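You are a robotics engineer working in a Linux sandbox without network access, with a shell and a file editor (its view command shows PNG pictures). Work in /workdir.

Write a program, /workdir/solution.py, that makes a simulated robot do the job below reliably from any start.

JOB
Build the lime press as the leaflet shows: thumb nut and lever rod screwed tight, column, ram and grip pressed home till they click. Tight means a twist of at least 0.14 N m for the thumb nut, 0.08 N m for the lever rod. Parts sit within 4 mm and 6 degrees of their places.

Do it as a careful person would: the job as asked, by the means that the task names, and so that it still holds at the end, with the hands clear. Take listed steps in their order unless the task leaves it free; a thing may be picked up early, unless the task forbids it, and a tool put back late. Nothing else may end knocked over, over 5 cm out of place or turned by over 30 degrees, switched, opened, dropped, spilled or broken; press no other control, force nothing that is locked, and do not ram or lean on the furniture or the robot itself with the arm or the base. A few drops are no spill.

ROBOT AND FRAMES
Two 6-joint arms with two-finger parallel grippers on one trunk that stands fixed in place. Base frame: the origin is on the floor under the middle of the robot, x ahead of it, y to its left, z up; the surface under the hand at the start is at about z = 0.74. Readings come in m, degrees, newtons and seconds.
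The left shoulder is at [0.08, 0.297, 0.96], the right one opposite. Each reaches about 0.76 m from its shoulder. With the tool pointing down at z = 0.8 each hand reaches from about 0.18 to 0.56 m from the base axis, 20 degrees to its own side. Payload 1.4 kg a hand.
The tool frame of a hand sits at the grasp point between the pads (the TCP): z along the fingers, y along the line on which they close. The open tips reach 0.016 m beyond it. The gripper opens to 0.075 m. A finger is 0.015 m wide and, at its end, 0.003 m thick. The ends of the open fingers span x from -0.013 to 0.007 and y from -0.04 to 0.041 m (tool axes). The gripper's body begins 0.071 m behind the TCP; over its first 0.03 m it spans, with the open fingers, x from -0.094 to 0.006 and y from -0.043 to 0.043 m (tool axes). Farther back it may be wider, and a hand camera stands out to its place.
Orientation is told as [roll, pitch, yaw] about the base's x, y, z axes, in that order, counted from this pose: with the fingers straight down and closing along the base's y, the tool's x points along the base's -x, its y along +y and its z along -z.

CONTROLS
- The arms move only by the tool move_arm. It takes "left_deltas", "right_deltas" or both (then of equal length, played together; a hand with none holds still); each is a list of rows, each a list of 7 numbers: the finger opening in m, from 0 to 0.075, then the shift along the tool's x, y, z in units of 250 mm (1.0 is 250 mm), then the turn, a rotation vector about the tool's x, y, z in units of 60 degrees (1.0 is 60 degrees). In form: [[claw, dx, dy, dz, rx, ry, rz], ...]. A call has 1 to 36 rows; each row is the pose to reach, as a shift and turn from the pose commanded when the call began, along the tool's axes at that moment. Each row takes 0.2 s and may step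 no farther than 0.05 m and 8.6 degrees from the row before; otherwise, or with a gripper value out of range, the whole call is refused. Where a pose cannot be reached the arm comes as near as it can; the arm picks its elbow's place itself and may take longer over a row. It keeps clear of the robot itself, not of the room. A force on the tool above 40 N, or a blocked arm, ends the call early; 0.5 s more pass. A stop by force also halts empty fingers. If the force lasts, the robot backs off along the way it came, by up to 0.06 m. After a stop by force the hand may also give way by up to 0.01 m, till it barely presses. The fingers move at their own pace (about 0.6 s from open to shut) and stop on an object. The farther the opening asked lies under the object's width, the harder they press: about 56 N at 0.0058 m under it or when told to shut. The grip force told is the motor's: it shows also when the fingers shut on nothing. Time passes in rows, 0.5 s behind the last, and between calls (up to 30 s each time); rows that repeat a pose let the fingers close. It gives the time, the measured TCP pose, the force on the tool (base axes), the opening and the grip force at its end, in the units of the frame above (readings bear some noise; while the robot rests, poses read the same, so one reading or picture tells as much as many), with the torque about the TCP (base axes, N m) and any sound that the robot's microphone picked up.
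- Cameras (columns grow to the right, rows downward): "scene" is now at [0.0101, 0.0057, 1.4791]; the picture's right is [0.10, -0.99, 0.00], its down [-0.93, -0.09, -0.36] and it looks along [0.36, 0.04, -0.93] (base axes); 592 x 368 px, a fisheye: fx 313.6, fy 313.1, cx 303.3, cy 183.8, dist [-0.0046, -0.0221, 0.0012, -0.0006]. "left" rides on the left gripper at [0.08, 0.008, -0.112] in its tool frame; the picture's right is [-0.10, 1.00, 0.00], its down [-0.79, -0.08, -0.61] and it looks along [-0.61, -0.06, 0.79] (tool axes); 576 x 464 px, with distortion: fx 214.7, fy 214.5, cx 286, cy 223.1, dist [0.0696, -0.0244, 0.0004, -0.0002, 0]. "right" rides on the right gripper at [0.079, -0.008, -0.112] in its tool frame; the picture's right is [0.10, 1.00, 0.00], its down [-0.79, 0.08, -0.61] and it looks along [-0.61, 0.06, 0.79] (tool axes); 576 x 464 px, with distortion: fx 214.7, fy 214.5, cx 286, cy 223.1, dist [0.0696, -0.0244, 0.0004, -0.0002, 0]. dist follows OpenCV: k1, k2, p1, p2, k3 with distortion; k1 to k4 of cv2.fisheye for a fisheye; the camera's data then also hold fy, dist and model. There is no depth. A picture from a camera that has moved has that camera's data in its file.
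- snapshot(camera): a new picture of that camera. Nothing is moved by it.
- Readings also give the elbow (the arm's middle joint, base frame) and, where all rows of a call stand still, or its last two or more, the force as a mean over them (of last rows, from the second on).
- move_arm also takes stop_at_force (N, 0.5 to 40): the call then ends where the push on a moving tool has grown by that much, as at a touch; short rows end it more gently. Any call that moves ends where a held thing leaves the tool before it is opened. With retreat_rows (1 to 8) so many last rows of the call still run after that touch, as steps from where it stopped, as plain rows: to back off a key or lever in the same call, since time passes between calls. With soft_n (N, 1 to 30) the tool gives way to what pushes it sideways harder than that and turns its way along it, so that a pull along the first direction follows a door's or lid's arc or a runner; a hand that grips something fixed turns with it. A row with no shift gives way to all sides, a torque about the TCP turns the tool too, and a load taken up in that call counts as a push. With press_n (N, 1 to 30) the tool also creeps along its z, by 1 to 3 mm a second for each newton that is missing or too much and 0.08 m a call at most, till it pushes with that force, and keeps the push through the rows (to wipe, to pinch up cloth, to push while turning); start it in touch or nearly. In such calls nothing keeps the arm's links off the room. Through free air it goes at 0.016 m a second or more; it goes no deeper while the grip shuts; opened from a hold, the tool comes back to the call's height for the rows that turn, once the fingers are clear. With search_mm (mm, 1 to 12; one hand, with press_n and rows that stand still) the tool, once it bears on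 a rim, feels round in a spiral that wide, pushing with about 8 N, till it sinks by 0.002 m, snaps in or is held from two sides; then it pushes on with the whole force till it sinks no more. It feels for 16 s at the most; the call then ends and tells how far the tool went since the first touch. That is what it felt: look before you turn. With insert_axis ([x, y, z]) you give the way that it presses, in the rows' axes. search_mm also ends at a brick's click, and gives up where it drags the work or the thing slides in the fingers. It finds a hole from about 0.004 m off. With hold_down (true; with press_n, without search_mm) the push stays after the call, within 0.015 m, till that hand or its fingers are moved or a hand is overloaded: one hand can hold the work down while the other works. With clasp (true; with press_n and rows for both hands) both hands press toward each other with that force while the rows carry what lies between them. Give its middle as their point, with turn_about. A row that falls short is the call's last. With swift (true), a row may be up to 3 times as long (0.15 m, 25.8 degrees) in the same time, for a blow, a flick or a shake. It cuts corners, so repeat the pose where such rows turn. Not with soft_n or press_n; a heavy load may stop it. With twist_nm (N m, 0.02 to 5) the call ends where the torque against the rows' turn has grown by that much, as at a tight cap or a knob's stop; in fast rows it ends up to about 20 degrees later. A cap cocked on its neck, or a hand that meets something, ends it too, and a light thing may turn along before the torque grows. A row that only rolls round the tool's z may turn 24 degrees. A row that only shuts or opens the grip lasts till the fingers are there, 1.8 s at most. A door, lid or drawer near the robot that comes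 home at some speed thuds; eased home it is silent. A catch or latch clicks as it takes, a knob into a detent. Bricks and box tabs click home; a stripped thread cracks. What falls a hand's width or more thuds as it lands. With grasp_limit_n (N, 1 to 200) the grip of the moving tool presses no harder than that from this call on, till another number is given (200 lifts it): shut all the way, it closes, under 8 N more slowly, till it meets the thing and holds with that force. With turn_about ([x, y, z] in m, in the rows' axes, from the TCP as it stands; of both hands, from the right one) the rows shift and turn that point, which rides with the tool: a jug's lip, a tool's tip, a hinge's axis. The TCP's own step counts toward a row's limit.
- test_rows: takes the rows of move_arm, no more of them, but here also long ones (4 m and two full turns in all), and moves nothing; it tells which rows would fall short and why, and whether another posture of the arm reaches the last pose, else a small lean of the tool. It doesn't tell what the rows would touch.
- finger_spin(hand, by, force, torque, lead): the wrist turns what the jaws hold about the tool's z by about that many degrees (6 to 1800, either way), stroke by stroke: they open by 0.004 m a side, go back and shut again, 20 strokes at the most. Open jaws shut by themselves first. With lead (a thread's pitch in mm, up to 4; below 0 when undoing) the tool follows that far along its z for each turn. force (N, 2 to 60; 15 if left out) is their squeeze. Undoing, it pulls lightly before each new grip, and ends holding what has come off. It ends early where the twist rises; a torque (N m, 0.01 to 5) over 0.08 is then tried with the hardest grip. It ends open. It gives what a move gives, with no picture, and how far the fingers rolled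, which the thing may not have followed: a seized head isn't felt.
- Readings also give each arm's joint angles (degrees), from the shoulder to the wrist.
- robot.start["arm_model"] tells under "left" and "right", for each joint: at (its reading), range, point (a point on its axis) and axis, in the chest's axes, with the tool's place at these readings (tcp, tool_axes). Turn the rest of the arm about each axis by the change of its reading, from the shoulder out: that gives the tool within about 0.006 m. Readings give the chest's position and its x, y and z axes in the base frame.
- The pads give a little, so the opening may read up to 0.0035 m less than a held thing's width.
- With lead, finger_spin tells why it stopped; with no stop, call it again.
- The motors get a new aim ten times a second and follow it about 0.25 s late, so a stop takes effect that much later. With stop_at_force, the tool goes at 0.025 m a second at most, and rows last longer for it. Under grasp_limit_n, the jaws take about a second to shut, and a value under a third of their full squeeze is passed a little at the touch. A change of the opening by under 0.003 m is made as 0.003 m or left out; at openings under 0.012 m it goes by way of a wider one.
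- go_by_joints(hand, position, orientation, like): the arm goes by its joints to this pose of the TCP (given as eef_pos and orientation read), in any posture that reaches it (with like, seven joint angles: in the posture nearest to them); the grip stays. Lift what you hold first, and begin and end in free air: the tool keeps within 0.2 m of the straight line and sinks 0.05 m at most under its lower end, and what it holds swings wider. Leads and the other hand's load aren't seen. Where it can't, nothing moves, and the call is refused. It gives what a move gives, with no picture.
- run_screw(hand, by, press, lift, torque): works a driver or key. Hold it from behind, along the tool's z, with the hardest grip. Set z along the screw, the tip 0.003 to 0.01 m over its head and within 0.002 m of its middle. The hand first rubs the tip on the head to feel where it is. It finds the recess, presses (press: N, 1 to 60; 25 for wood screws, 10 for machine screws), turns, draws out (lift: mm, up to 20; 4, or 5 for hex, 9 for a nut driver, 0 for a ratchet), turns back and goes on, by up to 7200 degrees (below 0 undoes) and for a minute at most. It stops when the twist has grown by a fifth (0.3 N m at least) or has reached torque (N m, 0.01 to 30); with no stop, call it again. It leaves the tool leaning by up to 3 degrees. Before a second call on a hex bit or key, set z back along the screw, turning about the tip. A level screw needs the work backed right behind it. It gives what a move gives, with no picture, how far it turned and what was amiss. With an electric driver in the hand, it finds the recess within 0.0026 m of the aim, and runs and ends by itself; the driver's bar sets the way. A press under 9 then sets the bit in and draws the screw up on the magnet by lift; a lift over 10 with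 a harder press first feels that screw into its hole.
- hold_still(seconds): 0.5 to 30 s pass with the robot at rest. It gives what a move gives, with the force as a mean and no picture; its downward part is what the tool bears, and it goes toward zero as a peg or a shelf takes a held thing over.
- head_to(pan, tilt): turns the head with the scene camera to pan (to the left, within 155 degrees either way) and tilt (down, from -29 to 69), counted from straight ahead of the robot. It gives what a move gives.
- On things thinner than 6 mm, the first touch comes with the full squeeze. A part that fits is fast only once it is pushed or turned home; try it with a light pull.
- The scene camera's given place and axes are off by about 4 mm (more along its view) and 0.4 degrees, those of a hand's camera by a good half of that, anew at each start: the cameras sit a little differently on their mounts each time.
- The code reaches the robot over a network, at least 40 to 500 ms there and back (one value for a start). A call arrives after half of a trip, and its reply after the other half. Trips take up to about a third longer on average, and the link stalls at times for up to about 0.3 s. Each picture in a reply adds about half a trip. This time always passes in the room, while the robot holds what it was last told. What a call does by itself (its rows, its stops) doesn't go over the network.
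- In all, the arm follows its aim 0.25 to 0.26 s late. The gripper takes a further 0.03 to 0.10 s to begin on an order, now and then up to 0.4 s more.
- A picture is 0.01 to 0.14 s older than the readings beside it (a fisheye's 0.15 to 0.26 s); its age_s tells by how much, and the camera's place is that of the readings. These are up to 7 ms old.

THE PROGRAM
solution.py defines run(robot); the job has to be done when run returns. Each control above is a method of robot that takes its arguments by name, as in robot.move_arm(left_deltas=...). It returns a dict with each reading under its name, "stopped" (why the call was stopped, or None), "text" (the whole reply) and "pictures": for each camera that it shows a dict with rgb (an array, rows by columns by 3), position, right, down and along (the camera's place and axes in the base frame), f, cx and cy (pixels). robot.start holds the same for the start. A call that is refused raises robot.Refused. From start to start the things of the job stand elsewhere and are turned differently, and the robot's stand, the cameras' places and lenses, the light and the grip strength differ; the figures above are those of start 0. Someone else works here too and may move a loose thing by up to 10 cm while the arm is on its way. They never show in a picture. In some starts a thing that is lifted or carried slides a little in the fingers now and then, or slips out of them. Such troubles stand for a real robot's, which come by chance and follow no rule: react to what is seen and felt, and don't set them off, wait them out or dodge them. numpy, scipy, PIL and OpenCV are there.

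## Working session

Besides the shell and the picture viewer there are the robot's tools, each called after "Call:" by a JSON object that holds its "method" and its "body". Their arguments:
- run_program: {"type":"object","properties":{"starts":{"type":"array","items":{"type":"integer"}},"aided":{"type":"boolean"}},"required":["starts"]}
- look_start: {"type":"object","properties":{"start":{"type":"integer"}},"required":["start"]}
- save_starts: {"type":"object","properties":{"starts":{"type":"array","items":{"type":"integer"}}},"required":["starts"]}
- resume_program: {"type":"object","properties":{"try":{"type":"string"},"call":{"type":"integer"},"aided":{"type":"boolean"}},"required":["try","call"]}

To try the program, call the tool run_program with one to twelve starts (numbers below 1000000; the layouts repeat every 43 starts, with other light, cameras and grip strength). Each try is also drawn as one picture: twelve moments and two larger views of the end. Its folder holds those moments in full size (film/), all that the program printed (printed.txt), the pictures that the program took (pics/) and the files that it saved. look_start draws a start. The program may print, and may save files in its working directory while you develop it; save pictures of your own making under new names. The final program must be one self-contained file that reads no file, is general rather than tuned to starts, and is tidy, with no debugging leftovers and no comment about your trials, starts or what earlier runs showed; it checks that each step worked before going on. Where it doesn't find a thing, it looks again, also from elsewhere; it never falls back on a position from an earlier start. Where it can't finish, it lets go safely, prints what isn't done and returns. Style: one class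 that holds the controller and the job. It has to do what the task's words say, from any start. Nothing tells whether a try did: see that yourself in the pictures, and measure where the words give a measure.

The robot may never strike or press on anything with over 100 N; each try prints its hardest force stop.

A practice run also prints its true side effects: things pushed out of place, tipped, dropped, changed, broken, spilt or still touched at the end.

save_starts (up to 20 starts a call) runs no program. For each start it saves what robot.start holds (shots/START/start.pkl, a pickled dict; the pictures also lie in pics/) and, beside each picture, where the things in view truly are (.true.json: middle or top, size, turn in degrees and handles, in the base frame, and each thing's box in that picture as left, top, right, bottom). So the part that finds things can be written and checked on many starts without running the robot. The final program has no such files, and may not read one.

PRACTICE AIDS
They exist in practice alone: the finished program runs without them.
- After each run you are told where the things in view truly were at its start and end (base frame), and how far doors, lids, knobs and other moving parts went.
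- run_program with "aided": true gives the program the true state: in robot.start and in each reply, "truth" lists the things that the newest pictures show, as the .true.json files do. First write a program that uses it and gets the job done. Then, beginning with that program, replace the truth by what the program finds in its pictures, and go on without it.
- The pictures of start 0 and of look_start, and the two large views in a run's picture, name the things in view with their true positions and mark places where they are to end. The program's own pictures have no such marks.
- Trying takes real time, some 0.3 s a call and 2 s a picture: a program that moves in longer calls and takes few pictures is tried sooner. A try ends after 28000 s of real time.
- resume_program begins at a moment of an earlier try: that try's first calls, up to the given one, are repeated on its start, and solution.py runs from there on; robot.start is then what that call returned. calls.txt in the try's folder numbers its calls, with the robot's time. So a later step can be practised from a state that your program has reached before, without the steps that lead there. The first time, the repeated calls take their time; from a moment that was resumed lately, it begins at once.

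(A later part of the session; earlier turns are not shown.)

```bash
cd /workdir; cat src/d_job.py
```

```text
# ------------------------------------------------------------------ the job

MATERIAL = {"base": "green", "holder": "brown", "ring arm": "green", "gear head": "green", "sleeve": "black",
            "grip": "black",
            **dict.fromkeys(("column", "cup", "funnel", "strainer", "dome", "nut", "ram", "rod"), "steel")}
# The share of its edges by which a thing is known where it is expected, and told from all the others.
RECOGNISED = {"steel": 0.27, "brown": 0.33, "green": 0.38, "black": 0.48}
SURE = {"steel": 0.36, "brown": 0.38, "green": 0.43, "black": 0.48}
# Odds for a part to lie upside down: some look alike both ways, and the nut then shows few of its edges.
UPTURNED = {"sleeve": -1, "strainer": -1, "nut": 0.25}
LOOSE = ("holder", "ring arm", "gear head", "sleeve", "grip", "cup", "strainer", "dome", "nut")


def part(mate, seat, clear, entry, symmetry, grasps, squeeze=40, weight=0.9, catch=0, thread=0, tight=0):
    """mate: what it goes into or onto. seat: its place on the base. clear, entry: how far above that place it is
    free, and meets its mate. symmetry: the ways in which it fits (0: round). grasps: (x, y, z, least z of
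    the fingers, width, depth on the pads). All in mm; squeeze and weight in N."""
    return Record(mate=mate, seat=pose(np.array(seat) * MM), clear=clear * MM, entry=entry * MM, symmetry=symmetry,
                  grasps=np.array(grasps) * MM, squeeze=squeeze, weight=weight, catch=catch * MM,
                  thread=thread * MM, tight=tight)


PARTS = {
    "column": part("base", (50, 0, 20), 28, 28, 4, [(0, 0, z, 0, 18, 2) for z in (150, 135, 120)], 40, 1.8, catch=5),
    "cup": part("base", (-25, 0, 20), 6.2, 6.2, 0, [(0, 0, 40, 0, 51, 4)], 25),
    "ring arm": part("column", (50, 0, 100), 118, 104, 1, [(0, 0, 23, 0, 32, 13), (-32, 0, 5, 2.5, 22, 12)]),
    "funnel": part("ring arm", (-25, 0, 81), 28, 11, 0, [(0, 0, 34, 31.5, 57, 9)], 25),
    "strainer": part("funnel", (-25, 0, 115.3), 5.7, 5.7, 0, [(0, 0, 11, 8, 57, 9)], 25),
    "dome": part("strainer", (-24.4, 0, 118.4), 22, 7.4, 0, [(0, 0, 34, 29.5, 19, 9)]),
    "sleeve": part("column", (50, 0, 134), 84, 70, 4, [(0, 0, 25, 0, 26, 7)]),
    "gear head": part("column", (50, 0, 172), 46, 32, 1, [(0, 0, 20, 0, 31.4, 6), (-41, -10, 19, 11, 54, 7)]),
    "nut": part("column", (50, 0, 204.3), 14, 14, 0, [(0, 0, 8, 4, 26.5, 8)], thread=7.5, tight=0.14),
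    "ram": part("gear head", (-25, 0, 146), 58, 58, 0, [(0, 0, 78, 70, 18, 7)], catch=5),
    "rod": part("gear head", (10, -26, 184.3), 18, 18, 0, [(0, 0, 46, 0, 16, 5)], thread=2.5, tight=0.08),
    "grip": part("rod", (10, -26, 240.3), 42, 42, 0, [(0, 0, 30, 0, 23.3, 9)], catch=8),
}
LIFT = 0.055
LEAD = 1.25 * MM / (2 * np.pi)
PITCHES = (-45, -38, -30, -22, -12, 0, 15, 25, 35, 45, 55, 65, 78, 90, 105, 120)
FROM_BELOW = tuple(range(135, 301, 15))
# Where a part cannot be taken squarely, the fingers may come to it tilted and turned by so much.
SKEWS = list(itertools.product((0, -12, 12, -24, 24), (0, -12, 12, -24, 24, -34, 34)))
SOCKETS = {"column": 0.04, "funnel": 0.012, "ram": 0.026, "rod": 0.022}
IN_HOLDER = {"column": pose((-0.072, 0, 0.014)), "funnel": pose((-0.006, 0, 0.024)), "ram": pose((0.048, 0, 0.014)),
             "rod": pose((0.088, 0, 0.014))}
TRUNK = shape([box(120, 88, 760, 900, 40, y) for y in range(-352, 353, 176)] + [cone(60, 60, 890, 1560, -30)]
              + [cone(55, 55, 890, 990, 80, y) for y in (-297, 297)])
OPEN = 0.075
FRICTION = np.array([0.3, 0.85, 0.85, 0.6, 0.45, 0.45]) * DEG
PLAY = np.array([0.14, 0, 0, 0, 0.05, 0.03]) * DEG
GIVE = np.array([0.15, 0.1, 0.1, 0.8, 0.6, 0.3]) * DEG
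# An arm's calibration: twist of the shoulder, joint offsets, flex per torque of three joints, twist of the tool.
USUAL = np.r_[np.zeros(4), -0.8 * DEG, np.zeros(7), np.array([0.05, 0.04, 0.15]) * DEG, np.zeros(6)]
DOUBT = np.r_[np.array([11, 7, 5]) * MM, np.array([0.3, 0.5, 0.6, 0.6, 0.6, 0.9, 2.8, 2.5, 2.5]) * DEG,
              np.array([0.015, 0.02, 0.12]) * DEG, np.full(3, 1.2 * MM), np.full(3, 0.3 * DEG)]
JITTER = spread(0.5, 0.13)
IDLE_TWIST = 0.055
TOUCH = 4.0
NEIGHBOURS = shape([box(300, 200, 0, 90, 50, 680), box(150, 200, 0, 300, 300, 750)])
SLID = spread(np.array([3.5, 0.6, 3.5]), np.array([1, 6, 1]))
SEAT_PLAY = np.r_[np.full(3, 1.5 * MM), np.array([2, 2, 2.5]) * DEG]
IN_HAND = spread(np.array([1.2, 0.6, 1.2]), np.array([0.5, 1.2, 0.5]))


class Trouble(Exception):
    """A step did not work out."""


class PressBuilder:
    def __init__(self, robot):
        self.robot = robot
        self.reply = robot.start
        self.random = np.random.default_rng(0)
        self.arms = {side: self.make_arm(side) for side in HANDS}
        self.things = {}
        self.lost = set()
        self.handled = set()
        self.bench = None
        self.clutter = []
        self.racked = dict(IN_HOLDER)
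        self.built = {}
        self.mishaps = []
        self.unscrewed = {name: spec.thread for name, spec in PARTS.items()}
        self.snapped = False

    # -------------------------------------------------------------- knowing where the arms are

    def make_arm(self, side):
        start = self.robot.start
        joints = np.array(start["arm_model"][side]["point"]) + start["chest position"]
        arm = Record(side=side, shoulder=pose((*joints[0, :2], joints[1, 2])), calibration=USUAL.copy(),
                     cov=np.diag(DOUBT ** 2), sightings=[], friction=FRICTION.copy(), bias=np.zeros(6),
                     heading=np.zeros(6), opening=OPEN, held=None, fingers=np.eye(4), trim=np.eye(4),
                     watching=False, anchored=False)
        arm.q = arm.aim = self.read_joints(arm)
        arm.mount = inv(self.read_tool(side)) @ make_view(start["pictures"][side]).pose
        return arm

    def read_tool(self, side):
        turn = Rotation.from_euler("xyz", self.reply[side + "_orientation"], degrees=True)
        return pose(self.reply[side + "_eef_pos"], turn.as_matrix() @ np.diag([-1.0, 1.0, -1.0]))

    def read_joints(self, arm):
        return posture(inv(arm.shoulder) @ self.read_tool(arm.side))

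    def width(self, arm):
        return self.reply[arm.side + "_gripper_width"]

    def links(self, arm, q, calibration):
        bent = q + calibration[6:12] + weight_torque(q) * np.r_[0, calibration[12:15], 0, 0]
        return arm.shoulder @ twist(calibration[:6]) @ chain(bent)

    def tool(self, arm, q=None, calibration=None):
        """Where the tool truly is at these joint angles."""
        c = arm.calibration if calibration is None else calibration
        return self.links(arm, arm.q if q is None else q, c)[..., 6, :, :] @ twist(c[15:]) @ arm.trim

    def solve(self, arm, tools):
        """The joint angles at which the tool truly has these poses."""
        c = arm.calibration
        q = posture(inv(arm.shoulder @ twist(c[:6])) @ tools @ inv(twist(c[15:]) @ arm.trim)) - c[6:12]
        return q - weight_torque(q) * np.r_[0, c[12:15], 0, 0]

    def camera(self, arm):
        """The hand camera's true pose in the tool frame."""
        return inv(arm.fingers) @ arm.mount

    def sensitivity(self, arm, q, frame):
        """Twists of the tool, in frame, for each number of the calibration."""
        back = np.linalg.inv(self.tool(arm, q)) @ frame
        change = np.array([inv(frame) @ self.tool(arm, q, arm.calibration + 1e-6 * unit) @ back
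                           for unit in np.eye(len(USUAL))])
        return np.moveaxis(change[..., [0, 1, 2, 2, 0, 1], [3, 3, 3, 1, 2, 0]], 0, -1) / 1e-6

    def doubt(self, arm, frame, touching=False):
        """Covariance of the tool's pose as a twist of frame; a touch bends the arm unseen by the motors."""
        slope = self.sensitivity(arm, arm.q, frame)
        cov = slope @ arm.cov @ slope.T + carried(JITTER, inv(frame) @ self.tool(arm))
        if touching:
            give = adjoint(inv(frame) @ pose(self.tool(arm)[:3, 3])) @ jacobian(arm.q) * GIVE
            cov = cov + give @ give.T
        return cov

    def recalibrate(self, arm):
        """Fits the arm's calibration to all the tool poses that its camera has measured."""
        for _ in range(4):
            info, pull = np.diag(DOUBT ** -2), (USUAL - arm.calibration) / DOUBT ** 2
            for q, tool, weight in arm.sightings:
                error = -untwist(inv(tool) @ self.tool(arm, q))
                slope = self.sensitivity(arm, q, tool)
                weight = weight / (1 + error @ weight @ error / 30) if len(arm.sightings) > 4 else weight
                info, pull = info + slope.T @ weight @ slope, pull + slope.T @ weight @ error
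            arm.cov = np.linalg.inv(info)
            arm.calibration = arm.calibration + arm.cov @ pull

    # -------------------------------------------------------------- moving

    def other(self, arm):
        return self.arms["right" if arm.side == "left" else "left"]

    def take_reply(self, reply):
        self.reply = reply
        self.snapped |= "snap" in reply["text"]
        for arm in self.arms.values():
            read = self.read_joints(arm)
            arm.q = np.clip(arm.q, read - PLAY, read + PLAY)

    def anchor(self, arm):
        """Commands the pose that the arm has, so that the rows start from a known one."""
        side, arm.aim, arm.heading, arm.anchored = arm.side, self.read_joints(arm), np.zeros(6), False
        with contextlib.suppress(self.robot.Refused):
            self.take_reply(self.robot.go_by_joints(hand=side, position=self.reply[side + "_eef_pos"],
                                                    orientation=self.reply[side + "_orientation"],
                                                    like=self.reply[side + "_joint angles"]))
            arm.anchored = True

    def send(self, arm, aims, **options):
        """Commands these joint angles in turn."""
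        steps, last = [], arm.aim
        for aim in aims:
            change = untwist(inv(chain(last)[6]) @ chain(aim)[6])
            count = 1 + int(max(norm(change[:3]) / 0.04, norm(change[3:]) / (7 * DEG)))
            steps += list(np.linspace(last, aim, count + 1)[1:])
            last = aim
        for first in range(0, len(steps), 36):
            batch = np.array(steps[first:first + 36])
            rows = [[float(arm.opening), *(untwist(T) / np.repeat([0.25, 60 * DEG], 3)).tolist()]
                    for T in inv(chain(arm.aim)[6]) @ chain(batch)[:, 6]]
            self.take_reply(self.robot.move_arm(**{arm.side + "_deltas": rows}, **options))
            arm.aim = batch[-1]
            text = self.reply["text"]
            why = self.reply["stopped"] or "leant" in text and "it touched something"
            if why or "out of reach" in text:
                self.anchor(arm)
                if why or any(float(short) > 0.006 for short in re.findall(r"short by ([\d.]+) m", text)):
                    raise Trouble(f"the {arm.side} arm fell short: {why or 'a pose was out of reach'}")

    def push(self, arm, force, q):
        """What to add to the joints' aims for a downward force through the held part's middle."""
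        lever = chain(q)[6, :3, :3] @ apply(arm.held.pose, SHAPES[arm.held.name].middle)
        return jacobian(q).T @ np.r_[-force * UP, np.cross(lever, -force * UP)] / STIFFNESS

    def holding(self, arm, q):
        """The aim that would keep the arm and its load in this posture if the joints had no friction."""
        laden = arm.held and not arm.opening
        return q + arm.bias - (self.push(arm, PARTS[arm.held.name].weight, q) if laden else 0)

    def strain(self, arm):
        """The force with which the tool bears on something, from how far the joints trail their aims."""
        lag, slack, root = arm.aim - self.holding(arm, arm.q), arm.friction + PLAY, np.sqrt(STIFFNESS)
        return norm(np.linalg.pinv((jacobian(arm.q)[:3] / root).T) @ ((lag - np.clip(lag, -slack, slack)) * root))

    def drive(self, arm, path, push=0, learn=False, **options):
        """Follows a path of joint angles, leading each joint by its friction; push is added to the aims."""
        aims, last = [], arm.q
        for q in path:
            moving = np.abs(q - last) > 0.04 * DEG
            arm.heading = np.where(moving, np.sign(q - last), arm.heading)
            last = np.where(moving, q, last)
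            aims.append(self.holding(arm, q) + arm.heading * (arm.friction + PLAY))
        aims, before = list(np.array(aims) + push), arm.q
        if len(path) > 3:
            arm.q = path[-1] - 3 * PLAY * arm.heading
        self.send(arm, aims + aims[-1:], **options)
        if learn and self.strain(arm) < TOUCH:
            moved = np.abs(arm.q - (path[-4] if len(path) > 3 else before)) > 0.3 * DEG
            short = np.clip(path[-1] - arm.q, -DEG, DEG) * moved
            arm.bias += 0.4 * short
            arm.friction = np.clip(arm.friction + 0.15 * short * arm.heading, 0.3 * FRICTION, 2.5 * FRICTION)

    def straight(self, arm, start, goal, step=0.01):
        """Joint angles along a straight move of the tool."""
        shift, turn = goal[:3, 3] - start[:3, 3], untwist(inv(start) @ goal)[3:]
        count = 1 + int(max(norm(shift) / step, norm(turn) / (step * 5)))
        path = self.solve(arm, np.array([shifted(start, shift * k) @ twist(np.r_[0, 0, 0, turn * k])
                                         for k in np.arange(1, count + 1) / count]))
        if leeway(path).min() < -1 * DEG:
            raise Trouble(f"the {arm.side} arm cannot reach that far")
        return path

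    def slide(self, arm, goal, step=0.01, **options):
        self.drive(arm, self.straight(arm, self.tool(arm), goal, step), **options)

    def settle(self, arm, goal, point=None, within=0.5 * MM):
        """Trims the tool's pose till a point that rides with it is on the arc that the shoulder dips along."""
        point = goal[:3, 3] if point is None else point
        rider = inv(goal) @ pose(point)
        for _ in range(9):
            if self.strain(arm) > TOUCH:
                return
            error = -untwist(pose(-point) @ self.tool(arm) @ rider)
            slope = adjoint(pose(self.tool(arm)[:3, 3] - point)) @ jacobian(arm.q)
            weights = np.diag(1 / np.array([within, within, 1.6 * MM, 0.7 * DEG, 0.7 * DEG, 0.8 * DEG]))
            weights[:2, 2] = -slope[:2, 1] / slope[2, 1] / within
            error, slope = weights @ error, weights @ slope
            if max(norm(error[:2]), np.abs(error[2:]).max()) < 1:
                break
            reluctance = np.diag([12.0, 6, 12, 1, 1, 2]) / DEG ** 2
            change = np.linalg.solve(slope.T @ slope + reluctance, slope.T @ error)
            wanted = np.abs(change) > np.array([0.12, 0.12, 0.12, 0.03, 0.03, 0.15]) * DEG
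            change[wanted] = np.linalg.solve((slope.T @ slope + reluctance)[np.ix_(wanted, wanted)],
                                             (slope.T @ error)[wanted])
            heading = np.where(wanted, np.sign(change), arm.heading)
            aim = arm.aim + wanted * change + (heading - arm.heading) * (0.7 * arm.friction + PLAY)
            arm.heading = heading
            self.send(arm, [aim])
        extra = arm.aim - self.holding(arm, arm.q) - arm.heading * (arm.friction + PLAY)
        arm.bias += np.clip(0.5 * extra, -DEG / 3, DEG / 3)

    def dipped(self, q, depth):
        """The posture in which the shoulder alone has lowered the tool by depth."""
        return q - np.eye(6)[1] * depth / jacobian(q)[2, 1]

    def set_fingers(self, arm, opening, **options):
        """Opens the fingers, or shuts them till they press."""
        arm.opening = opening
        for _ in range(3):
            self.send(arm, [arm.aim] * 2, **options)
            if abs(self.width(arm) - opening) < 3 * MM or not opening and self.reply[arm.side + "_gripper_force"] > 15:
                break

    # -------------------------------------------------------------- keeping clear

    def bodies(self, names=None):
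        return [(SHAPES[name], T) for name, T in self.things.items() if names is None or name in names]

    def balls(self, arm, q, opening, load=None, calibration=None):
        """Centres (by posture) and radii of balls that cover the arm, its hand and a (shape, pose) load."""
        hand = hand_balls(round(opening, 3))
        if load:
            hand = np.vstack([hand, np.c_[apply(load[1], load[0].skin), np.zeros(len(load[0].skin))]])
        calibration = arm.calibration if calibration is None else calibration
        tools = self.tool(arm, q, calibration)
        links = np.einsum("nkij,kj->nki", self.links(arm, q, calibration)[:, LINK_BALLS[:, 0].astype(int), :3],
                          np.c_[LINK_BALLS[:, 1:4] * MM, np.ones(len(LINK_BALLS))])
        centres = hand[:, :3] @ tools[:, :3, :3].transpose(0, 2, 1) + tools[:, None, :3, 3]
        return np.concatenate([centres, links], 1), np.r_[hand[:, 3], LINK_BALLS[:, 4] * MM]

    def load(self, arm):
        return arm.held and (SHAPES[arm.held.name], arm.held.pose)

    def clearance(self, arm, q, opening=None, load=None, without=(), table=True, alone=False):
        """Least distance, up to 5 cm, from everything else in each of these postures.

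        The robot guards its trunk by its motors' angles, for open fingers and with a margin; that counts too.
        """
        centres, radii = self.balls(arm, q, OPEN, calibration=0 * USUAL)
        gaps = [least_gap(centres, radii + 5 * MM, [(TRUNK, np.eye(4))])]
        centres, radii = self.balls(arm, q, self.width(arm) if opening is None else opening, load)
        trunk = TRUNK, arm.shoulder @ twist(arm.calibration[:6]) @ inv(arm.shoulder)
        gaps.append(least_gap(centres, radii, [*self.bodies(set(self.things) - set(without)), *self.clutter, trunk]))
        if table:
            gaps.append((centres[..., 2] - TABLE - radii).min(1))
        if not alone:
            partner = self.other(arm)
            others, sizes = self.balls(partner, partner.q[None], self.width(partner), self.load(partner))
            for big in (sizes > 0.03, sizes <= 0.03):
                apart = cKDTree(others[0][big]).query(centres, distance_upper_bound=0.16)[0]
                gaps.append((apart - sizes[big].max() - radii - 0.01).min(1))
        return np.min(gaps, 0)

    def joint_line(self, start, goal):
        """Postures from start to goal, close enough for one row each."""
        tools = chain(np.linspace(start, goal, 9))[:, 6]
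        length = max(norm(np.diff(tools[:, :3, 3], axis=0)).sum() / 0.028, np.abs(goal - start).max() / (5 * DEG))
        return np.linspace(start, goal, 2 + int(length))[1:]

    def route(self, arm, goal):
        """A clear path of joint angles to the goal: the direct one, or the shortest detour found."""
        start, load = arm.q, self.load(arm)
        ends = np.array([start, goal])
        tight, tips = 0.8 * self.clearance(arm, ends, load=load) - 2 * MM, chain(ends)[:, 6, :3, 3]

        def slack(postures, margin):
            """Clearance beyond the margin, which is less near a tight start or goal."""
            away = norm(chain(postures)[:, 6, None, :3, 3] - tips)
            return self.clearance(arm, postures, load=load) - np.minimum(margin, (tight + 0.2 * away).min(1))

        def through(stops, margin):
            path = np.vstack([self.joint_line(a, b) for a, b in zip((start, *stops), (*stops, goal))])
            clear = leeway(path).min() > min(0, leeway(start)) - DEG and all(
                slack(path[k::4], margin).min() > 0 for k in range(min(4, len(path))))
            return path if clear else None

        path = through((), 0.032)
        for margin, scatter in itertools.product((0.032, 0.018), (0.03, 0.05, 0.08, 0.12, 0.16, 0.22)):
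            if path is not None:
                break
            share = np.tile([[0.0], [1.0]], (100, 1)) + self.random.normal(0, 0.3, (200, 1))
            tools = self.tool(arm, start + np.clip(share, 0, 1) * (goal - start))
            tools[:, :3, 3] += scatter * (self.random.normal(0, 0.7, (200, 3)) + (-0.2, 0, 0.7))
            tools = np.array([T @ twist(np.r_[0, 0, 0, self.random.normal(0, 2 * scatter, 3)]) for T in tools])
            stops = self.solve(arm, tools)
            good = leeway(stops) > 0
            good[good] = slack(stops[good], margin) > 0.004
            detours = [(stop,) for stop in stops[good]]
            detours += list(zip(stops[0::2][good[0::2]], stops[1::2][good[1::2]]))
            detours.sort(key=lambda way: norm(np.diff([start, *way, goal], axis=0) * [2, 2, 2, 1, 1, 0.5]).sum())
            path = next((found for way in detours[:60] if (found := through(way, margin)) is not None), None)
        if path is None:
            raise Trouble(f"no clear way for the {arm.side} arm")
        gaps = self.clearance(arm, np.vstack([start, path]), load=load)
        rows = np.ceil(0.044 / np.maximum(np.minimum(gaps[1:], gaps[:-1]), 0.015)).astype(int)
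        return np.vstack([np.linspace(a, b, count + 1)[1:] for a, b, count in zip([start, *path], path, rows)])

    def travel(self, arm, goal):
        """Goes round all obstacles to a tool pose."""
        arm.trim, arm.watching = np.eye(4), False
        q = self.solve(arm, goal)
        if leeway(q) < -DEG:
            raise Trouble(f"the {arm.side} arm cannot reach that far")
        path = self.route(arm, q)
        last = path[-2] if len(path) > 1 else arm.q
        self.drive(arm, np.vstack([path[:-1], last + (q - last) * np.array([[0.55], [0.85], [1]])]), learn=True)
        if not arm.anchored:
            self.anchor(arm)

    def park(self, arm):
        """Draws the arm back to its own side, out of the way and of the head camera's view."""
        side = 1 if arm.side == "left" else -1
        goal = tool_pose((0.2, side * 0.56, 1.04), side * 55 * DEG, 35 * DEG)
        if norm(self.tool(arm)[:3, 3] - goal[:3, 3]) > 0.03:
            self.travel(arm, goal)

    # -------------------------------------------------------------- looking

    def look(self, arm):
        """A picture from a hand's camera, with the camera's true pose and the hands blocked out."""
        view = make_view(self.robot.snapshot(camera=arm.side)["pictures"][arm.side])
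        read = posture(inv(arm.shoulder) @ view.pose @ inv(arm.mount))
        arm.q = np.clip(arm.q, read - PLAY, read + PLAY)
        view.arm, view.pose = arm, self.tool(arm) @ self.camera(arm)
        for each in self.arms.values():
            block_out_hand(view, self.tool(each), self.width(each))
        return view

    def find_fingers(self, arm, picture):
        """Measures how the fingers sit before the hand's camera."""
        view = make_view(picture)
        view.pose = arm.mount
        seen = fit(view, [(finger_outline(self.width(arm)), np.eye(4))], np.eye(4),
                   spread(np.array([2, 2, 3.2]), 0.2))
        if seen.share > 0.5:
            arm.fingers = twist(seen.step)
        return seen.share > 0.5

    def places(self):
        """Where everything is, held things too."""
        return {**self.things, **{arm.held.name: self.tool(arm) @ arm.held.pose
                                  for arm in self.arms.values() if arm.held}}

    def fit_things(self, view, names, frame, cov, places=None):
        places = places or self.places()
        return fit(view, [(SHAPES[name], places[name]) for name in names], frame, cov,
                   [(SHAPES[name], T) for name, T in places.items() if name not in names and name in SHAPES])

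    def measure(self, views, frame, doubts, touching=None):
        """Corrects the poses of parts, and of the hands that look, against the rest of the press.

        doubts holds a covariance for each part, as a twist of frame. The result holds the corrected places,
        the doubts that are left, the fits of each part in all views, and which parts were recognised.
        """
        cameras = [view.arm for view in views]
        keys = [arm.side for arm in cameras] + list(doubts)
        riders = {**dict.fromkeys(self.racked, "holder"), **{arm.held.name: arm.side for arm in cameras if arm.held}}
        moves = {key: np.kron([other in (key, riders.get(key)) for other in keys], np.eye(6)) for key in keys}
        cov = block_diag(*(self.doubt(arm, frame, arm is touching) for arm in cameras), *doubts.values())
        places = {**self.places(), **{arm.side: self.tool(arm) for arm in cameras}}
        fits, found = {name: [] for name in ("base", *doubts)}, set()
        for view, name in itertools.product(views, fits):
            mix = moves.get(name, 0) - moves[view.arm.side]
            view.pose = places[view.arm.side] @ self.camera(view.arm)
            prior = mix @ cov @ mix.T + range_doubt(view, SHAPES[name], places[name], frame)
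            names = [each for each in self.group(name) if each == name or each not in doubts]
            seen = self.fit_things(view, names, frame, prior, places)
            fits[name].append(seen)
            if seen.share > 0.27 and seen.count >= 25:
                found.add(name)
                gain = cov @ mix.T @ np.linalg.inv(prior)
                cov = cov - gain @ (prior - np.linalg.inv(seen.info + np.linalg.inv(prior))) @ gain.T
                places.update({key: nudged(places[key], frame, moves[key] @ gain @ seen.step) for key in keys})
        left = {key: cov[6 * k:6 * k + 6, 6 * k:6 * k + 6] for k, key in enumerate(keys)}
        return Record(places={key: places[key] for key in keys}, doubts=left, fits=fits, found=found)

    def believe(self, places):
        """Takes over the measured poses of hands and parts."""
        for side, arm in self.arms.items():
            if side in places:
                arm.trim = twist(untwist(arm.trim @ inv(self.tool(arm)) @ places[side]))
            if arm.held and arm.held.name in places:
                arm.held.pose = inv(self.tool(arm)) @ places[arm.held.name]
        for name, T in places.items():
            if name in self.things:
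                self.note(name, self.within_play(name, T) if name in self.built else T)

    def within_play(self, name, T):
        """The nearest pose that a part can have in its seat."""
        seat = self.things["base"] @ PARTS[name].seat
        return seat @ twist(np.clip(untwist(inv(seat) @ T), -SEAT_PLAY, SEAT_PLAY))

    def viewpoints(self, arm, point, distances, pitches, rolls=(0,)):
        """Reachable postures in which the hand's camera has a free view of a point."""
        tools = []
        for azimuth, pitch, roll, far in itertools.product(range(-120, 121, 15), pitches, rolls, distances):
            turn = tool_pose((0, 0, 0), azimuth * DEG, pitch * DEG) @ upright(0, 0, 0, roll * DEG)
            tools.append(shifted(turn, point - apply(turn, arm.mount[:3, 3] + far * np.array([-0.26, 0, 0.966]))))
        q = self.solve(arm, np.array(tools))
        q = q[leeway(q) > 6 * DEG]
        return q[self.clearance(arm, q, OPEN) > 0.035] if len(q) else q

    def calibrate(self, arm):
        """Looks at the base from where the arm's errors are least known; gives the pictures."""
        base, taken = self.things["base"], []
        choices = self.viewpoints(arm, apply(base, (0, 0, 0.02)), (0.24, 0.33), (0, 15, 30, 45), (-60, 0, 60))
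        while len(arm.sightings) < 7:
            if not len(choices) or len(taken) > 14:
                raise Trouble(f"the {arm.side} hand's camera does not find the base")
            slopes = self.sensitivity(arm, choices, base) / np.sqrt(np.diag(JITTER))[:, None]
            unknown = np.einsum("nij,jk,nik->n", slopes, arm.cov, slopes)
            best = np.argmax(unknown) if arm.sightings else np.argmin(norm(choices - choices.mean(0)))
            q, choices = choices[best], np.delete(choices, best, 0)
            try:
                self.travel(arm, self.tool(arm, q))
            except Trouble:
                continue
            view, cov = self.look(arm), self.doubt(arm, base)
            taken.append((view, arm.q))
            seen = self.fit_things(view, ["base"], base, cov)
            if seen.share > 0.35 and seen.count > 150:
                held_back = np.linalg.solve(seen.info + 0.02 * np.linalg.inv(cov), np.linalg.solve(cov, seen.step))
                tool = base @ inv(twist(seen.step + held_back)) @ inv(base) @ self.tool(arm)
                noise = carried(np.linalg.inv(seen.info), inv(tool) @ base) + JITTER
                arm.sightings.append((arm.q, tool, np.linalg.inv(noise)))
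                self.recalibrate(arm)
        for view, q in taken:
            view.pose = self.tool(arm, q) @ self.camera(arm)
        return [view for view, _ in taken]
```

```bash
cd /workdir; sed -n 1,330p src/e_job.py
```

```text
    # -------------------------------------------------------------- choosing how to hold a part

    def holds(self, name):
        """The ways to hold a part, each with the tool's pose in the part's frame; a lying part takes shallow ones."""
        spec, found, lying = PARTS[name], [], tilt_of(self.things[name]) > 0.3
        grasps = [(*each[:5], depth * MM) for each in spec.grasps for depth in (9, 12.5)] if lying else spec.grasps
        for (k, (x, y, z, floor, width, depth)), pitch, azimuth in itertools.product(
                enumerate(grasps), PITCHES + FROM_BELOW * int(lying), range(0, 360, 90 if spec.symmetry else 15)):
            tool = tool_pose((x, y, z), azimuth * DEG, pitch * DEG) @ pose((MM, 0, -depth))
            tool[2, 3] += max(0, floor - apply(tool, finger_slices(0)[0, 0])[:, 2].min())
            if fits_in_hand(SHAPES[name], tool, width + 0.002):
                found.append(Record(tool=tool, square=tool, width=width, opening=min(OPEN, width + 0.02),
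                                    kind=(k, pitch, azimuth if spec.symmetry == 1 else 0), cost=0.05 * k))
        return found

    def askew(self, name, holds, skews):
        """The holds with the tool tilted and turned; the part lines up with the fingers as they shut."""
        up, found = self.things[name][2, :3], []
        for hold, (tilt, turn) in itertools.product(holds, skews):
            pivot, size = apply(hold.tool, (0, 0, 8 * MM)), np.hypot(1.5 * tilt, turn)
            skew = rotation(turn * DEG * up) @ rotation(tilt * DEG * np.cross(up, hold.tool[:3, 1]))
            grasp = Record(**vars(hold))
            grasp.tool, grasp.cost = pose(pivot, skew) @ pose(-pivot) @ hold.tool, hold.cost + size / 20
            grasp.opening = min(OPEN, hold.opening + 0.4 * MM * size)
            if fits_in_hand(SHAPES[name], grasp.tool, grasp.opening - 0.008):
                found.append(grasp)
        return found

    def rate(self, arm, name, holds, place, lift):
        """How well each hold can reach a part at this place from above; minus infinity if it cannot."""
        tools = np.array([[shifted(place @ hold.tool, k * lift * UP) for k in (0, 0.3, 0.6, 1)] for hold in holds])
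        q = self.solve(arm, tools)
        room = leeway(q).min(1)
        scores = np.full(len(holds), -np.inf)
        for opening in {hold.opening for hold in holds}:
            good = (room > 3 * DEG) & np.array([hold.opening == opening for hold in holds])
            if good.any():
                gap = self.clearance(arm, q[good].reshape(-1, 6), opening, without=[name], table=False, alone=True)
                gap = gap.reshape(-1, 4).min(1)
                centres, radii = self.balls(arm, q[good, 0], OPEN)
                over = centres[..., 2] - TABLE - np.where(radii > 7.5 * MM, 8 * MM, MM) - radii
                worth = np.minimum(room[good] / (25 * DEG), 1) + np.minimum(gap / 0.02, 1)
                scores[good] = np.where((gap > 3 * MM) & (over.min(1) > 0), worth, -np.inf)
        lean = np.arctan2(-tools[:, 0, 2, 0], -tools[:, 0, 2, 2]) / DEG
        for side, tool in self.mishaps:
            alike = np.einsum("nij,ij->n", tools[:, 0, :3, :3], tool[:3, :3]) > 1 + 2 * np.cos(25 * DEG)
            scores -= 0.5 * (side == arm.side) * alike * (norm(tools[:, 0, :3, 3] - tool[:3, 3]) < 0.1)
        return scores - np.abs(lean - 25) / 90 - 2 * np.abs(tools[:, 0, 2, 1]) - [hold.cost for hold in holds]

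    def seat(self, name):
        """Where a part belongs, given where its mate has come to sit."""
        spec = PARTS[name]
        if spec.mate not in self.built:
            return self.things["base"] @ spec.seat
        return self.things[spec.mate] @ inv(PARTS[spec.mate].seat) @ spec.seat

    def dropped_in(self, name):
        """Where a part comes to rest if it is let go in its mate."""
        return self.seat(name) @ pose((PARTS[name].catch * (not self.snapped) + max(0, self.unscrewed[name])) * UP)

    def ratings(self, name, holds, place, lift=LIFT):
        return [self.rate(arm, name, holds, place, lift) for arm in self.arms.values()]

    def pair(self, grasps, takes, holds, gives):
        """The best arm for a move and its holds at both ends, from their ratings."""
        best = Record(score=-np.inf, stop=None)
        for arm, first, second in zip(self.arms.values(), takes, gives):
            best_of_kind = {holds[k].kind: k for k in np.argsort(second)}
            for take in np.flatnonzero(np.isfinite(first)):
                give = best_of_kind[grasps[take].kind]
                score = first[take] + second[give] + min(first[take], second[give])
                if score > best.score:
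                    best = Record(score=score, stop=None, arm=arm, take=grasps[take], give=holds[give])
        return best

    def free_spots(self, name):
        """Places on the table with room around them, the best first."""
        base = self.things["base"]
        spots = bench_grid(self.bench, 0.03)[2:-2, 2:-2].reshape(-1, 3) + 0.005 * UP
        spots = spots[(spots[:, 0] > 0.27) & (spots[:, 0] < 0.52)]
        bodies = self.bodies(set(self.things) - {name}) + self.clutter
        room = np.min([distance(form.solids, apply(inv(T), spots)) for form, T in bodies], 0)
        worth = np.minimum(room, 0.14) - 0.15 * norm(spots[:, :2] - (0.36, np.clip(base[1, 3], -0.05, 0.05)))
        chosen = []
        for k in np.argsort(-worth):
            if room[k] > norm(SHAPES[name].size[:2]) / 2 + 0.015 and all(norm(spots[k] - s) > 0.08 for s in chosen):
                chosen.append(spots[k])
        return chosen[:8]

    def lift(self, name):
        """How far a part has to rise to be well clear of what it stands in."""
        return 0.045 + SOCKETS[name] if name in self.racked else LIFT

    def foreseen(self, name, holds, place, lift=LIFT):
        """The ratings of holds as they will be at a part's turn, with the parts before it built in."""
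        things = self.things
        before = itertools.takewhile(lambda other: other != name, PARTS)
        self.things = {**things, **{other: self.seat(other) for other in before if other not in self.built}}
        ratings = self.ratings(name, holds, place, lift)
        self.things = things
        return ratings

    def stops(self, name):
        """Poses on the table in which to let go of a part, with those that it tips into: as it is, or more upright."""
        form, symmetry, source = SHAPES[name], PARTS[name].symmetry, self.things[name]
        downs = [(-source[2, :3], -source[2, :3])]
        for rest in resting_poses(form, symmetry)[name in (*IN_HOLDER, "grip"):]:
            if 0.3 < tilt_of(source) - tilt_of(rest) < 2.3:
                downs += [(-rest[2, :3] - slant * source[2, :3], -rest[2, :3]) for slant in (0, np.tan(15 * DEG))]
        turns = range(0, 360 if tilt_of(source) > 0.3 else 360 // symmetry if symmetry else 1, 30)
        return [[upright(*spot[:2], 0, turn * DEG) @ laid(form, down) for down in pair]
                for spot, pair, turn in itertools.product(self.free_spots(name), downs, turns)]

    def plan(self, name, early=False):
        """How to move a part next: to its seat, or else to a place on the table from where that can be done.

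        early plans for a part whose turn has not come, and gives None if it can stay where it is till then.
        """
        holds, source = self.holds(name), self.things[name]
        gives = self.foreseen(name, holds, self.seat(name), PARTS[name].clear + 0.025)
        for skews in (SKEWS[:1], SKEWS):
            grasps = self.askew(name, holds, skews)
            takes = self.foreseen(name, grasps, source, self.lift(name))
            best = self.pair(grasps, takes, holds, gives)
            if early and np.max(takes) > 1:
                return None
            if early:
                takes = self.ratings(name, grasps, source)
            kinds = {grasps[k].kind for k in np.nonzero(np.isfinite(takes))[1]}
            usable = [hold for hold in holds if hold.kind in kinds]
            for stop, rest in self.stops(name) if best.score < 2.6 and usable and name not in self.racked else ():
                first = self.pair(grasps, takes, usable, self.ratings(name, usable, stop))
                cost = 1.5 + 4 * norm((stop - rest)[2, :3])
                if first.score + 1 - cost > best.score:
                    then = self.pair(holds, self.foreseen(name, holds, rest), holds, gives)
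                    first.score, first.stop, first.rest = min(first.score + 1, then.score) - cost, stop, rest
                    best = max(best, first, key=lambda way: way.score)
            if np.isfinite(best.score) or early or name in self.racked:
                break
        return None if early and best.stop is None else best

    # -------------------------------------------------------------- taking a part

    def grasp(self, arm, name, hold):
        """Comes down on a part from above and shuts the fingers on it."""
        goal = self.things[name] @ hold.tool
        self.handled.add(name)
        self.slide(arm, shifted(goal, (LIFT - 0.01) * UP))
        self.slide(arm, shifted(goal, MM * UP), learn=True)
        self.settle(arm, goal, within=0.8 * MM)
        if self.strain(arm) > TOUCH and norm((self.tool(arm) - goal)[:3, 3]) > 3.5 * MM:
            raise self.lose(name, f"the fingers do not get round the {name}")
        self.set_fingers(arm, 0.0, grasp_limit_n=PARTS[name].squeeze)
        if abs(self.width(arm) - hold.width + MM) > 4.5 * MM:
            raise self.lose(name, f"the fingers missed the {name}")
        source = self.things.pop(name)
        taken = twist(untwist(inv(self.tool(arm)) @ goal) * [1, 0, 1, 0, 1, 0]) @ inv(hold.square)
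        arm.held = Record(name=name, pose=taken, taken=taken, cov=IN_HAND, width=self.width(arm), source=source,
                          posture=arm.q, lift=self.lift(name), racked=self.racked.pop(name, None), troubles=0)
        deep = PARTS[name].entry - 4 * MM
        arm.held.entered = self.is_over_seat(arm) and self.height(arm) < deep > 8 * MM

    def take(self, name, plan):
        """Picks a part up as planned; does not if a close look shows it elsewhere, or if it slides in the fingers."""
        arm, expected = plan.arm, self.things[name] @ plan.take.tool
        self.park(self.other(arm))
        arm.opening = plan.take.opening
        self.travel(arm, shifted(expected, LIFT * UP))
        self.sight_part(arm, name)
        change = untwist(inv(expected) @ self.things[name] @ plan.take.tool)
        if norm(change[:3]) > 12 * MM or norm(change[3:]) > 7 * DEG:
            return False
        self.grasp(arm, name, plan.take)
        held = arm.held
        if held.entered:
            return True
        self.raise_load(arm, held.source[2, 3] + held.lift)
        if held.racked is None and norm((held.pose - held.taken)[:3, 3]) > 0.012:
            self.put_back(arm)
            return False
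        held.pose, held.taken = (T @ plan.take.square @ inv(plan.give.tool) for T in (held.pose, held.taken))
        return True

    def raise_load(self, arm, level):
        """Lifts the held part straight up till a look shows it at this level."""
        for _ in range(3):
            rise = level - (self.tool(arm) @ arm.held.pose)[2, 3]
            if rise < 0.01:
                break
            self.slide(arm, shifted(self.tool(arm), rise * UP), learn=True)
            seen = self.check_hold(arm, [self.look(arm)], {})
            if seen.slid:
                arm.held.pose, arm.held.cov = seen.pose, 0.3 * SLID
        arm.held.width = self.width(arm)

    def check_hold(self, arm, views, doubts, touching=False):
        """Measures the held part as it was and as if it had slid in the fingers; gives the likeliest result."""
        held, tool = arm.held, self.tool(arm)
        name, before, trust = held.name, held.pose, 0.1 / len(views)
        sinking = tool[:3, :3].T @ -UP * (1, 0, 1)
        guesses = [(before, held.cov + 0.15 * IN_HAND, trust), (held.taken, IN_HAND, 0.6 * trust)]
        guesses += [(shifted(before, depth * sinking), SLID, 0) for depth in np.arange(0, 0.05, 0.008)
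                    if is_pinched(SHAPES[name], shifted(before, (depth - 4 * MM) * sinking), self.width(arm))]
        results = []
        for held.pose, cov, bonus in guesses:
            seen = self.measure(views, tool, {name: cov, **doubts}, arm if touching else None)
            seen.pose, seen.slid = inv(seen.places[arm.side]) @ seen.places[name], not bonus
            results.append(seen)
            seen.worth = np.mean([(this.share + this.across) / 2 * min(1, 1.3 * this.count / max(first.count, 1))
                                  for this, first in zip(seen.fits[name], results[0].fits[name])])
            off = (seen.places[name] - self.seat(name))[:3, 3]
            sunk = norm(off[:2]) < 0.015 and off[2] < -3 * MM
            possible = seen.worth > 0.35 and not sunk and is_pinched(SHAPES[name], seen.pose, self.width(arm))
            seen.rank = seen.worth + bonus if bonus or possible else 0
        held.pose = before
        return max(results, key=lambda seen: seen.rank)

    def back_off(self, arm, far):
        """Moves the hand up, or else back along its fingers, as steeply as the arm reaches."""
        tool = self.tool(arm)
        ways = np.linspace(UP, -tool[:3, 2], 4)
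        goals = np.array([shifted(tool, far * way / norm(way)) for way in ways])
        self.slide(arm, goals[np.argmax(np.minimum(leeway(self.solve(arm, goals)), 0))])

    def release(self, arm, place, lift=LIFT):
        """Lets go of the held part, which is at this place, and rises."""
        held, arm.held = arm.held, None
        self.things[held.name] = place
        self.set_fingers(arm, min(OPEN, held.width + 0.018))
        self.back_off(arm, lift)

    def put_down(self, arm, goal, place, lift=LIFT):
        """Lowers the tool toward a pose till the held part stands at its place, and lets go."""
        self.travel(arm, shifted(goal, lift * UP))
        self.slide(arm, shifted(goal, (lift - 0.02) * UP), learn=True)
        self.settle(arm, shifted(goal, (lift - 0.02) * UP), within=MM)
        for height in np.arange(lift - 0.025, -0.008, -0.005):
            self.slide(arm, shifted(goal, height * UP), 0.003)
            if self.strain(arm) > 0.75 * TOUCH:
                break
        self.release(arm, place)

    def put_back(self, arm):
        """Sets the held part down where it was taken."""
        held, arm.trim = arm.held, np.eye(4)
        slip = np.eye(4) if held.racked is None else held.taken @ inv(held.pose)
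        self.put_down(arm, self.tool(arm, held.posture) @ slip, held.source, held.lift)
        if held.racked is not None:
            self.racked[held.name] = held.racked

    def fetch(self, name, early=False):
        """Takes a part in a hold that also reaches its seat, setting it down and taking it anew if need be."""
        for _ in range(6):
            if self.carrier(name) in self.lost:
                self.search(self.carrier(name))
            plan = self.plan(name, early)
            if plan is None:
                return None
            if not np.isfinite(plan.score):
                raise self.lose(name, f"neither hand can bring the {name} to its place")
            if self.take(name, plan):
                if plan.stop is None:
                    return plan.arm
                self.put_down(plan.arm, plan.stop @ inv(plan.arm.held.pose), plan.rest)
                if not np.allclose(plan.stop, plan.rest):
                    self.lost.add(name)
        raise Trouble(f"the {name} cannot be brought into a good hold")

    # -------------------------------------------------------------- fitting a part

    def watch(self, watcher, point):
        """Brings the free hand's camera to a new place from where it sees a point across the other's view."""
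        arm = self.other(watcher)
        choices = self.viewpoints(watcher, point, (0.2, 0.25, 0.31), (35, 50, 65))
        if not len(choices):
            return
        eyes = (self.tool(watcher, choices) @ watcher.mount)[:, :3, 3] - point
        own = (self.tool(arm) @ arm.mount)[:3, 3] - point
        worth = np.abs(eyes[:, 0] * own[1] - eyes[:, 1] * own[0]) / norm(eyes) ** 1.5 / norm(own[:2])
        stack = point + np.linspace(0, 0.03, 4)[:, None] * UP
        for k, eye in enumerate(eyes + point):
            covered = [hidden(form.solids, apply(inv(T), stack), apply(inv(T), eye), 4 * MM)
                       for form, T in self.bodies() if distance(form.solids, apply(inv(T), point)) > 0.012]
            worth[k] *= (1 - 0.7 * np.any(covered, 0).mean()) * min(1, norm(choices[k] - watcher.q) / (20 * DEG))
        watcher.opening = OPEN
        for k in np.argsort(-worth)[:3]:
            try:
                self.travel(watcher, self.tool(watcher, choices[k]))
                watcher.watching = True
                return
            except Trouble:
                continue

    def pictures(self, arm):
        """Pictures from this hand, and from the other if it watches."""
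        return [self.look(camera) for camera in [arm] + [self.other(arm)] * self.other(arm).watching]

    def sight_load(self, arm, touching=False):
        """Measures the held part and its mate; tells whether the pictures bear the result out."""
        held, mate, doubts = arm.held, PARTS[arm.held.name].mate, {}
        if mate not in ("base", "column"):
            play = spread(np.array([0.4, 0.4, 0.2]), np.array([0.3, 0.3, 0.5 if PARTS[mate].symmetry else 0.01]))
            doubts[mate] = carried(play, inv(self.tool(arm)) @ self.things[mate])
        seen = self.check_hold(arm, self.pictures(arm), doubts, touching)
        if "base" not in seen.found and sum(each.count for each in seen.fits["base"]) > 200:
            raise self.lose("base", "the base is not where it was")
        self.believe(seen.places)
        held.cov = seen.doubts[held.name]
        return seen.worth > 0.33

    def height(self, arm):
        """How far the held part is above its seat."""
        return (self.tool(arm) @ arm.held.pose)[2, 3] - self.seat(arm.held.name)[2, 3]

    def is_over_seat(self, arm):
        return norm((self.tool(arm) @ arm.held.pose - self.seat(arm.held.name))[:2, 3]) < 0.015

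    def over_seat(self, arm, height):
        """The tool's pose with the held part this high above its seat."""
        return self.seat(arm.held.name) @ pose(height * UP) @ inv(arm.held.pose)

    def press(self, arm, force, rows=3):
        """Pushes down with this force, without moving aside."""
        push = self.push(arm, force, arm.q)
        arm.heading = np.clip(push / arm.friction, -1, 1) * [0, 1, 1, 0, 0, 0]
        goal = self.holding(arm, arm.q) + push + arm.heading * arm.friction
        self.send(arm, [*np.linspace(arm.aim, goal, rows + 1)[1:], goal])

    def probe(self, arm, aside):
```

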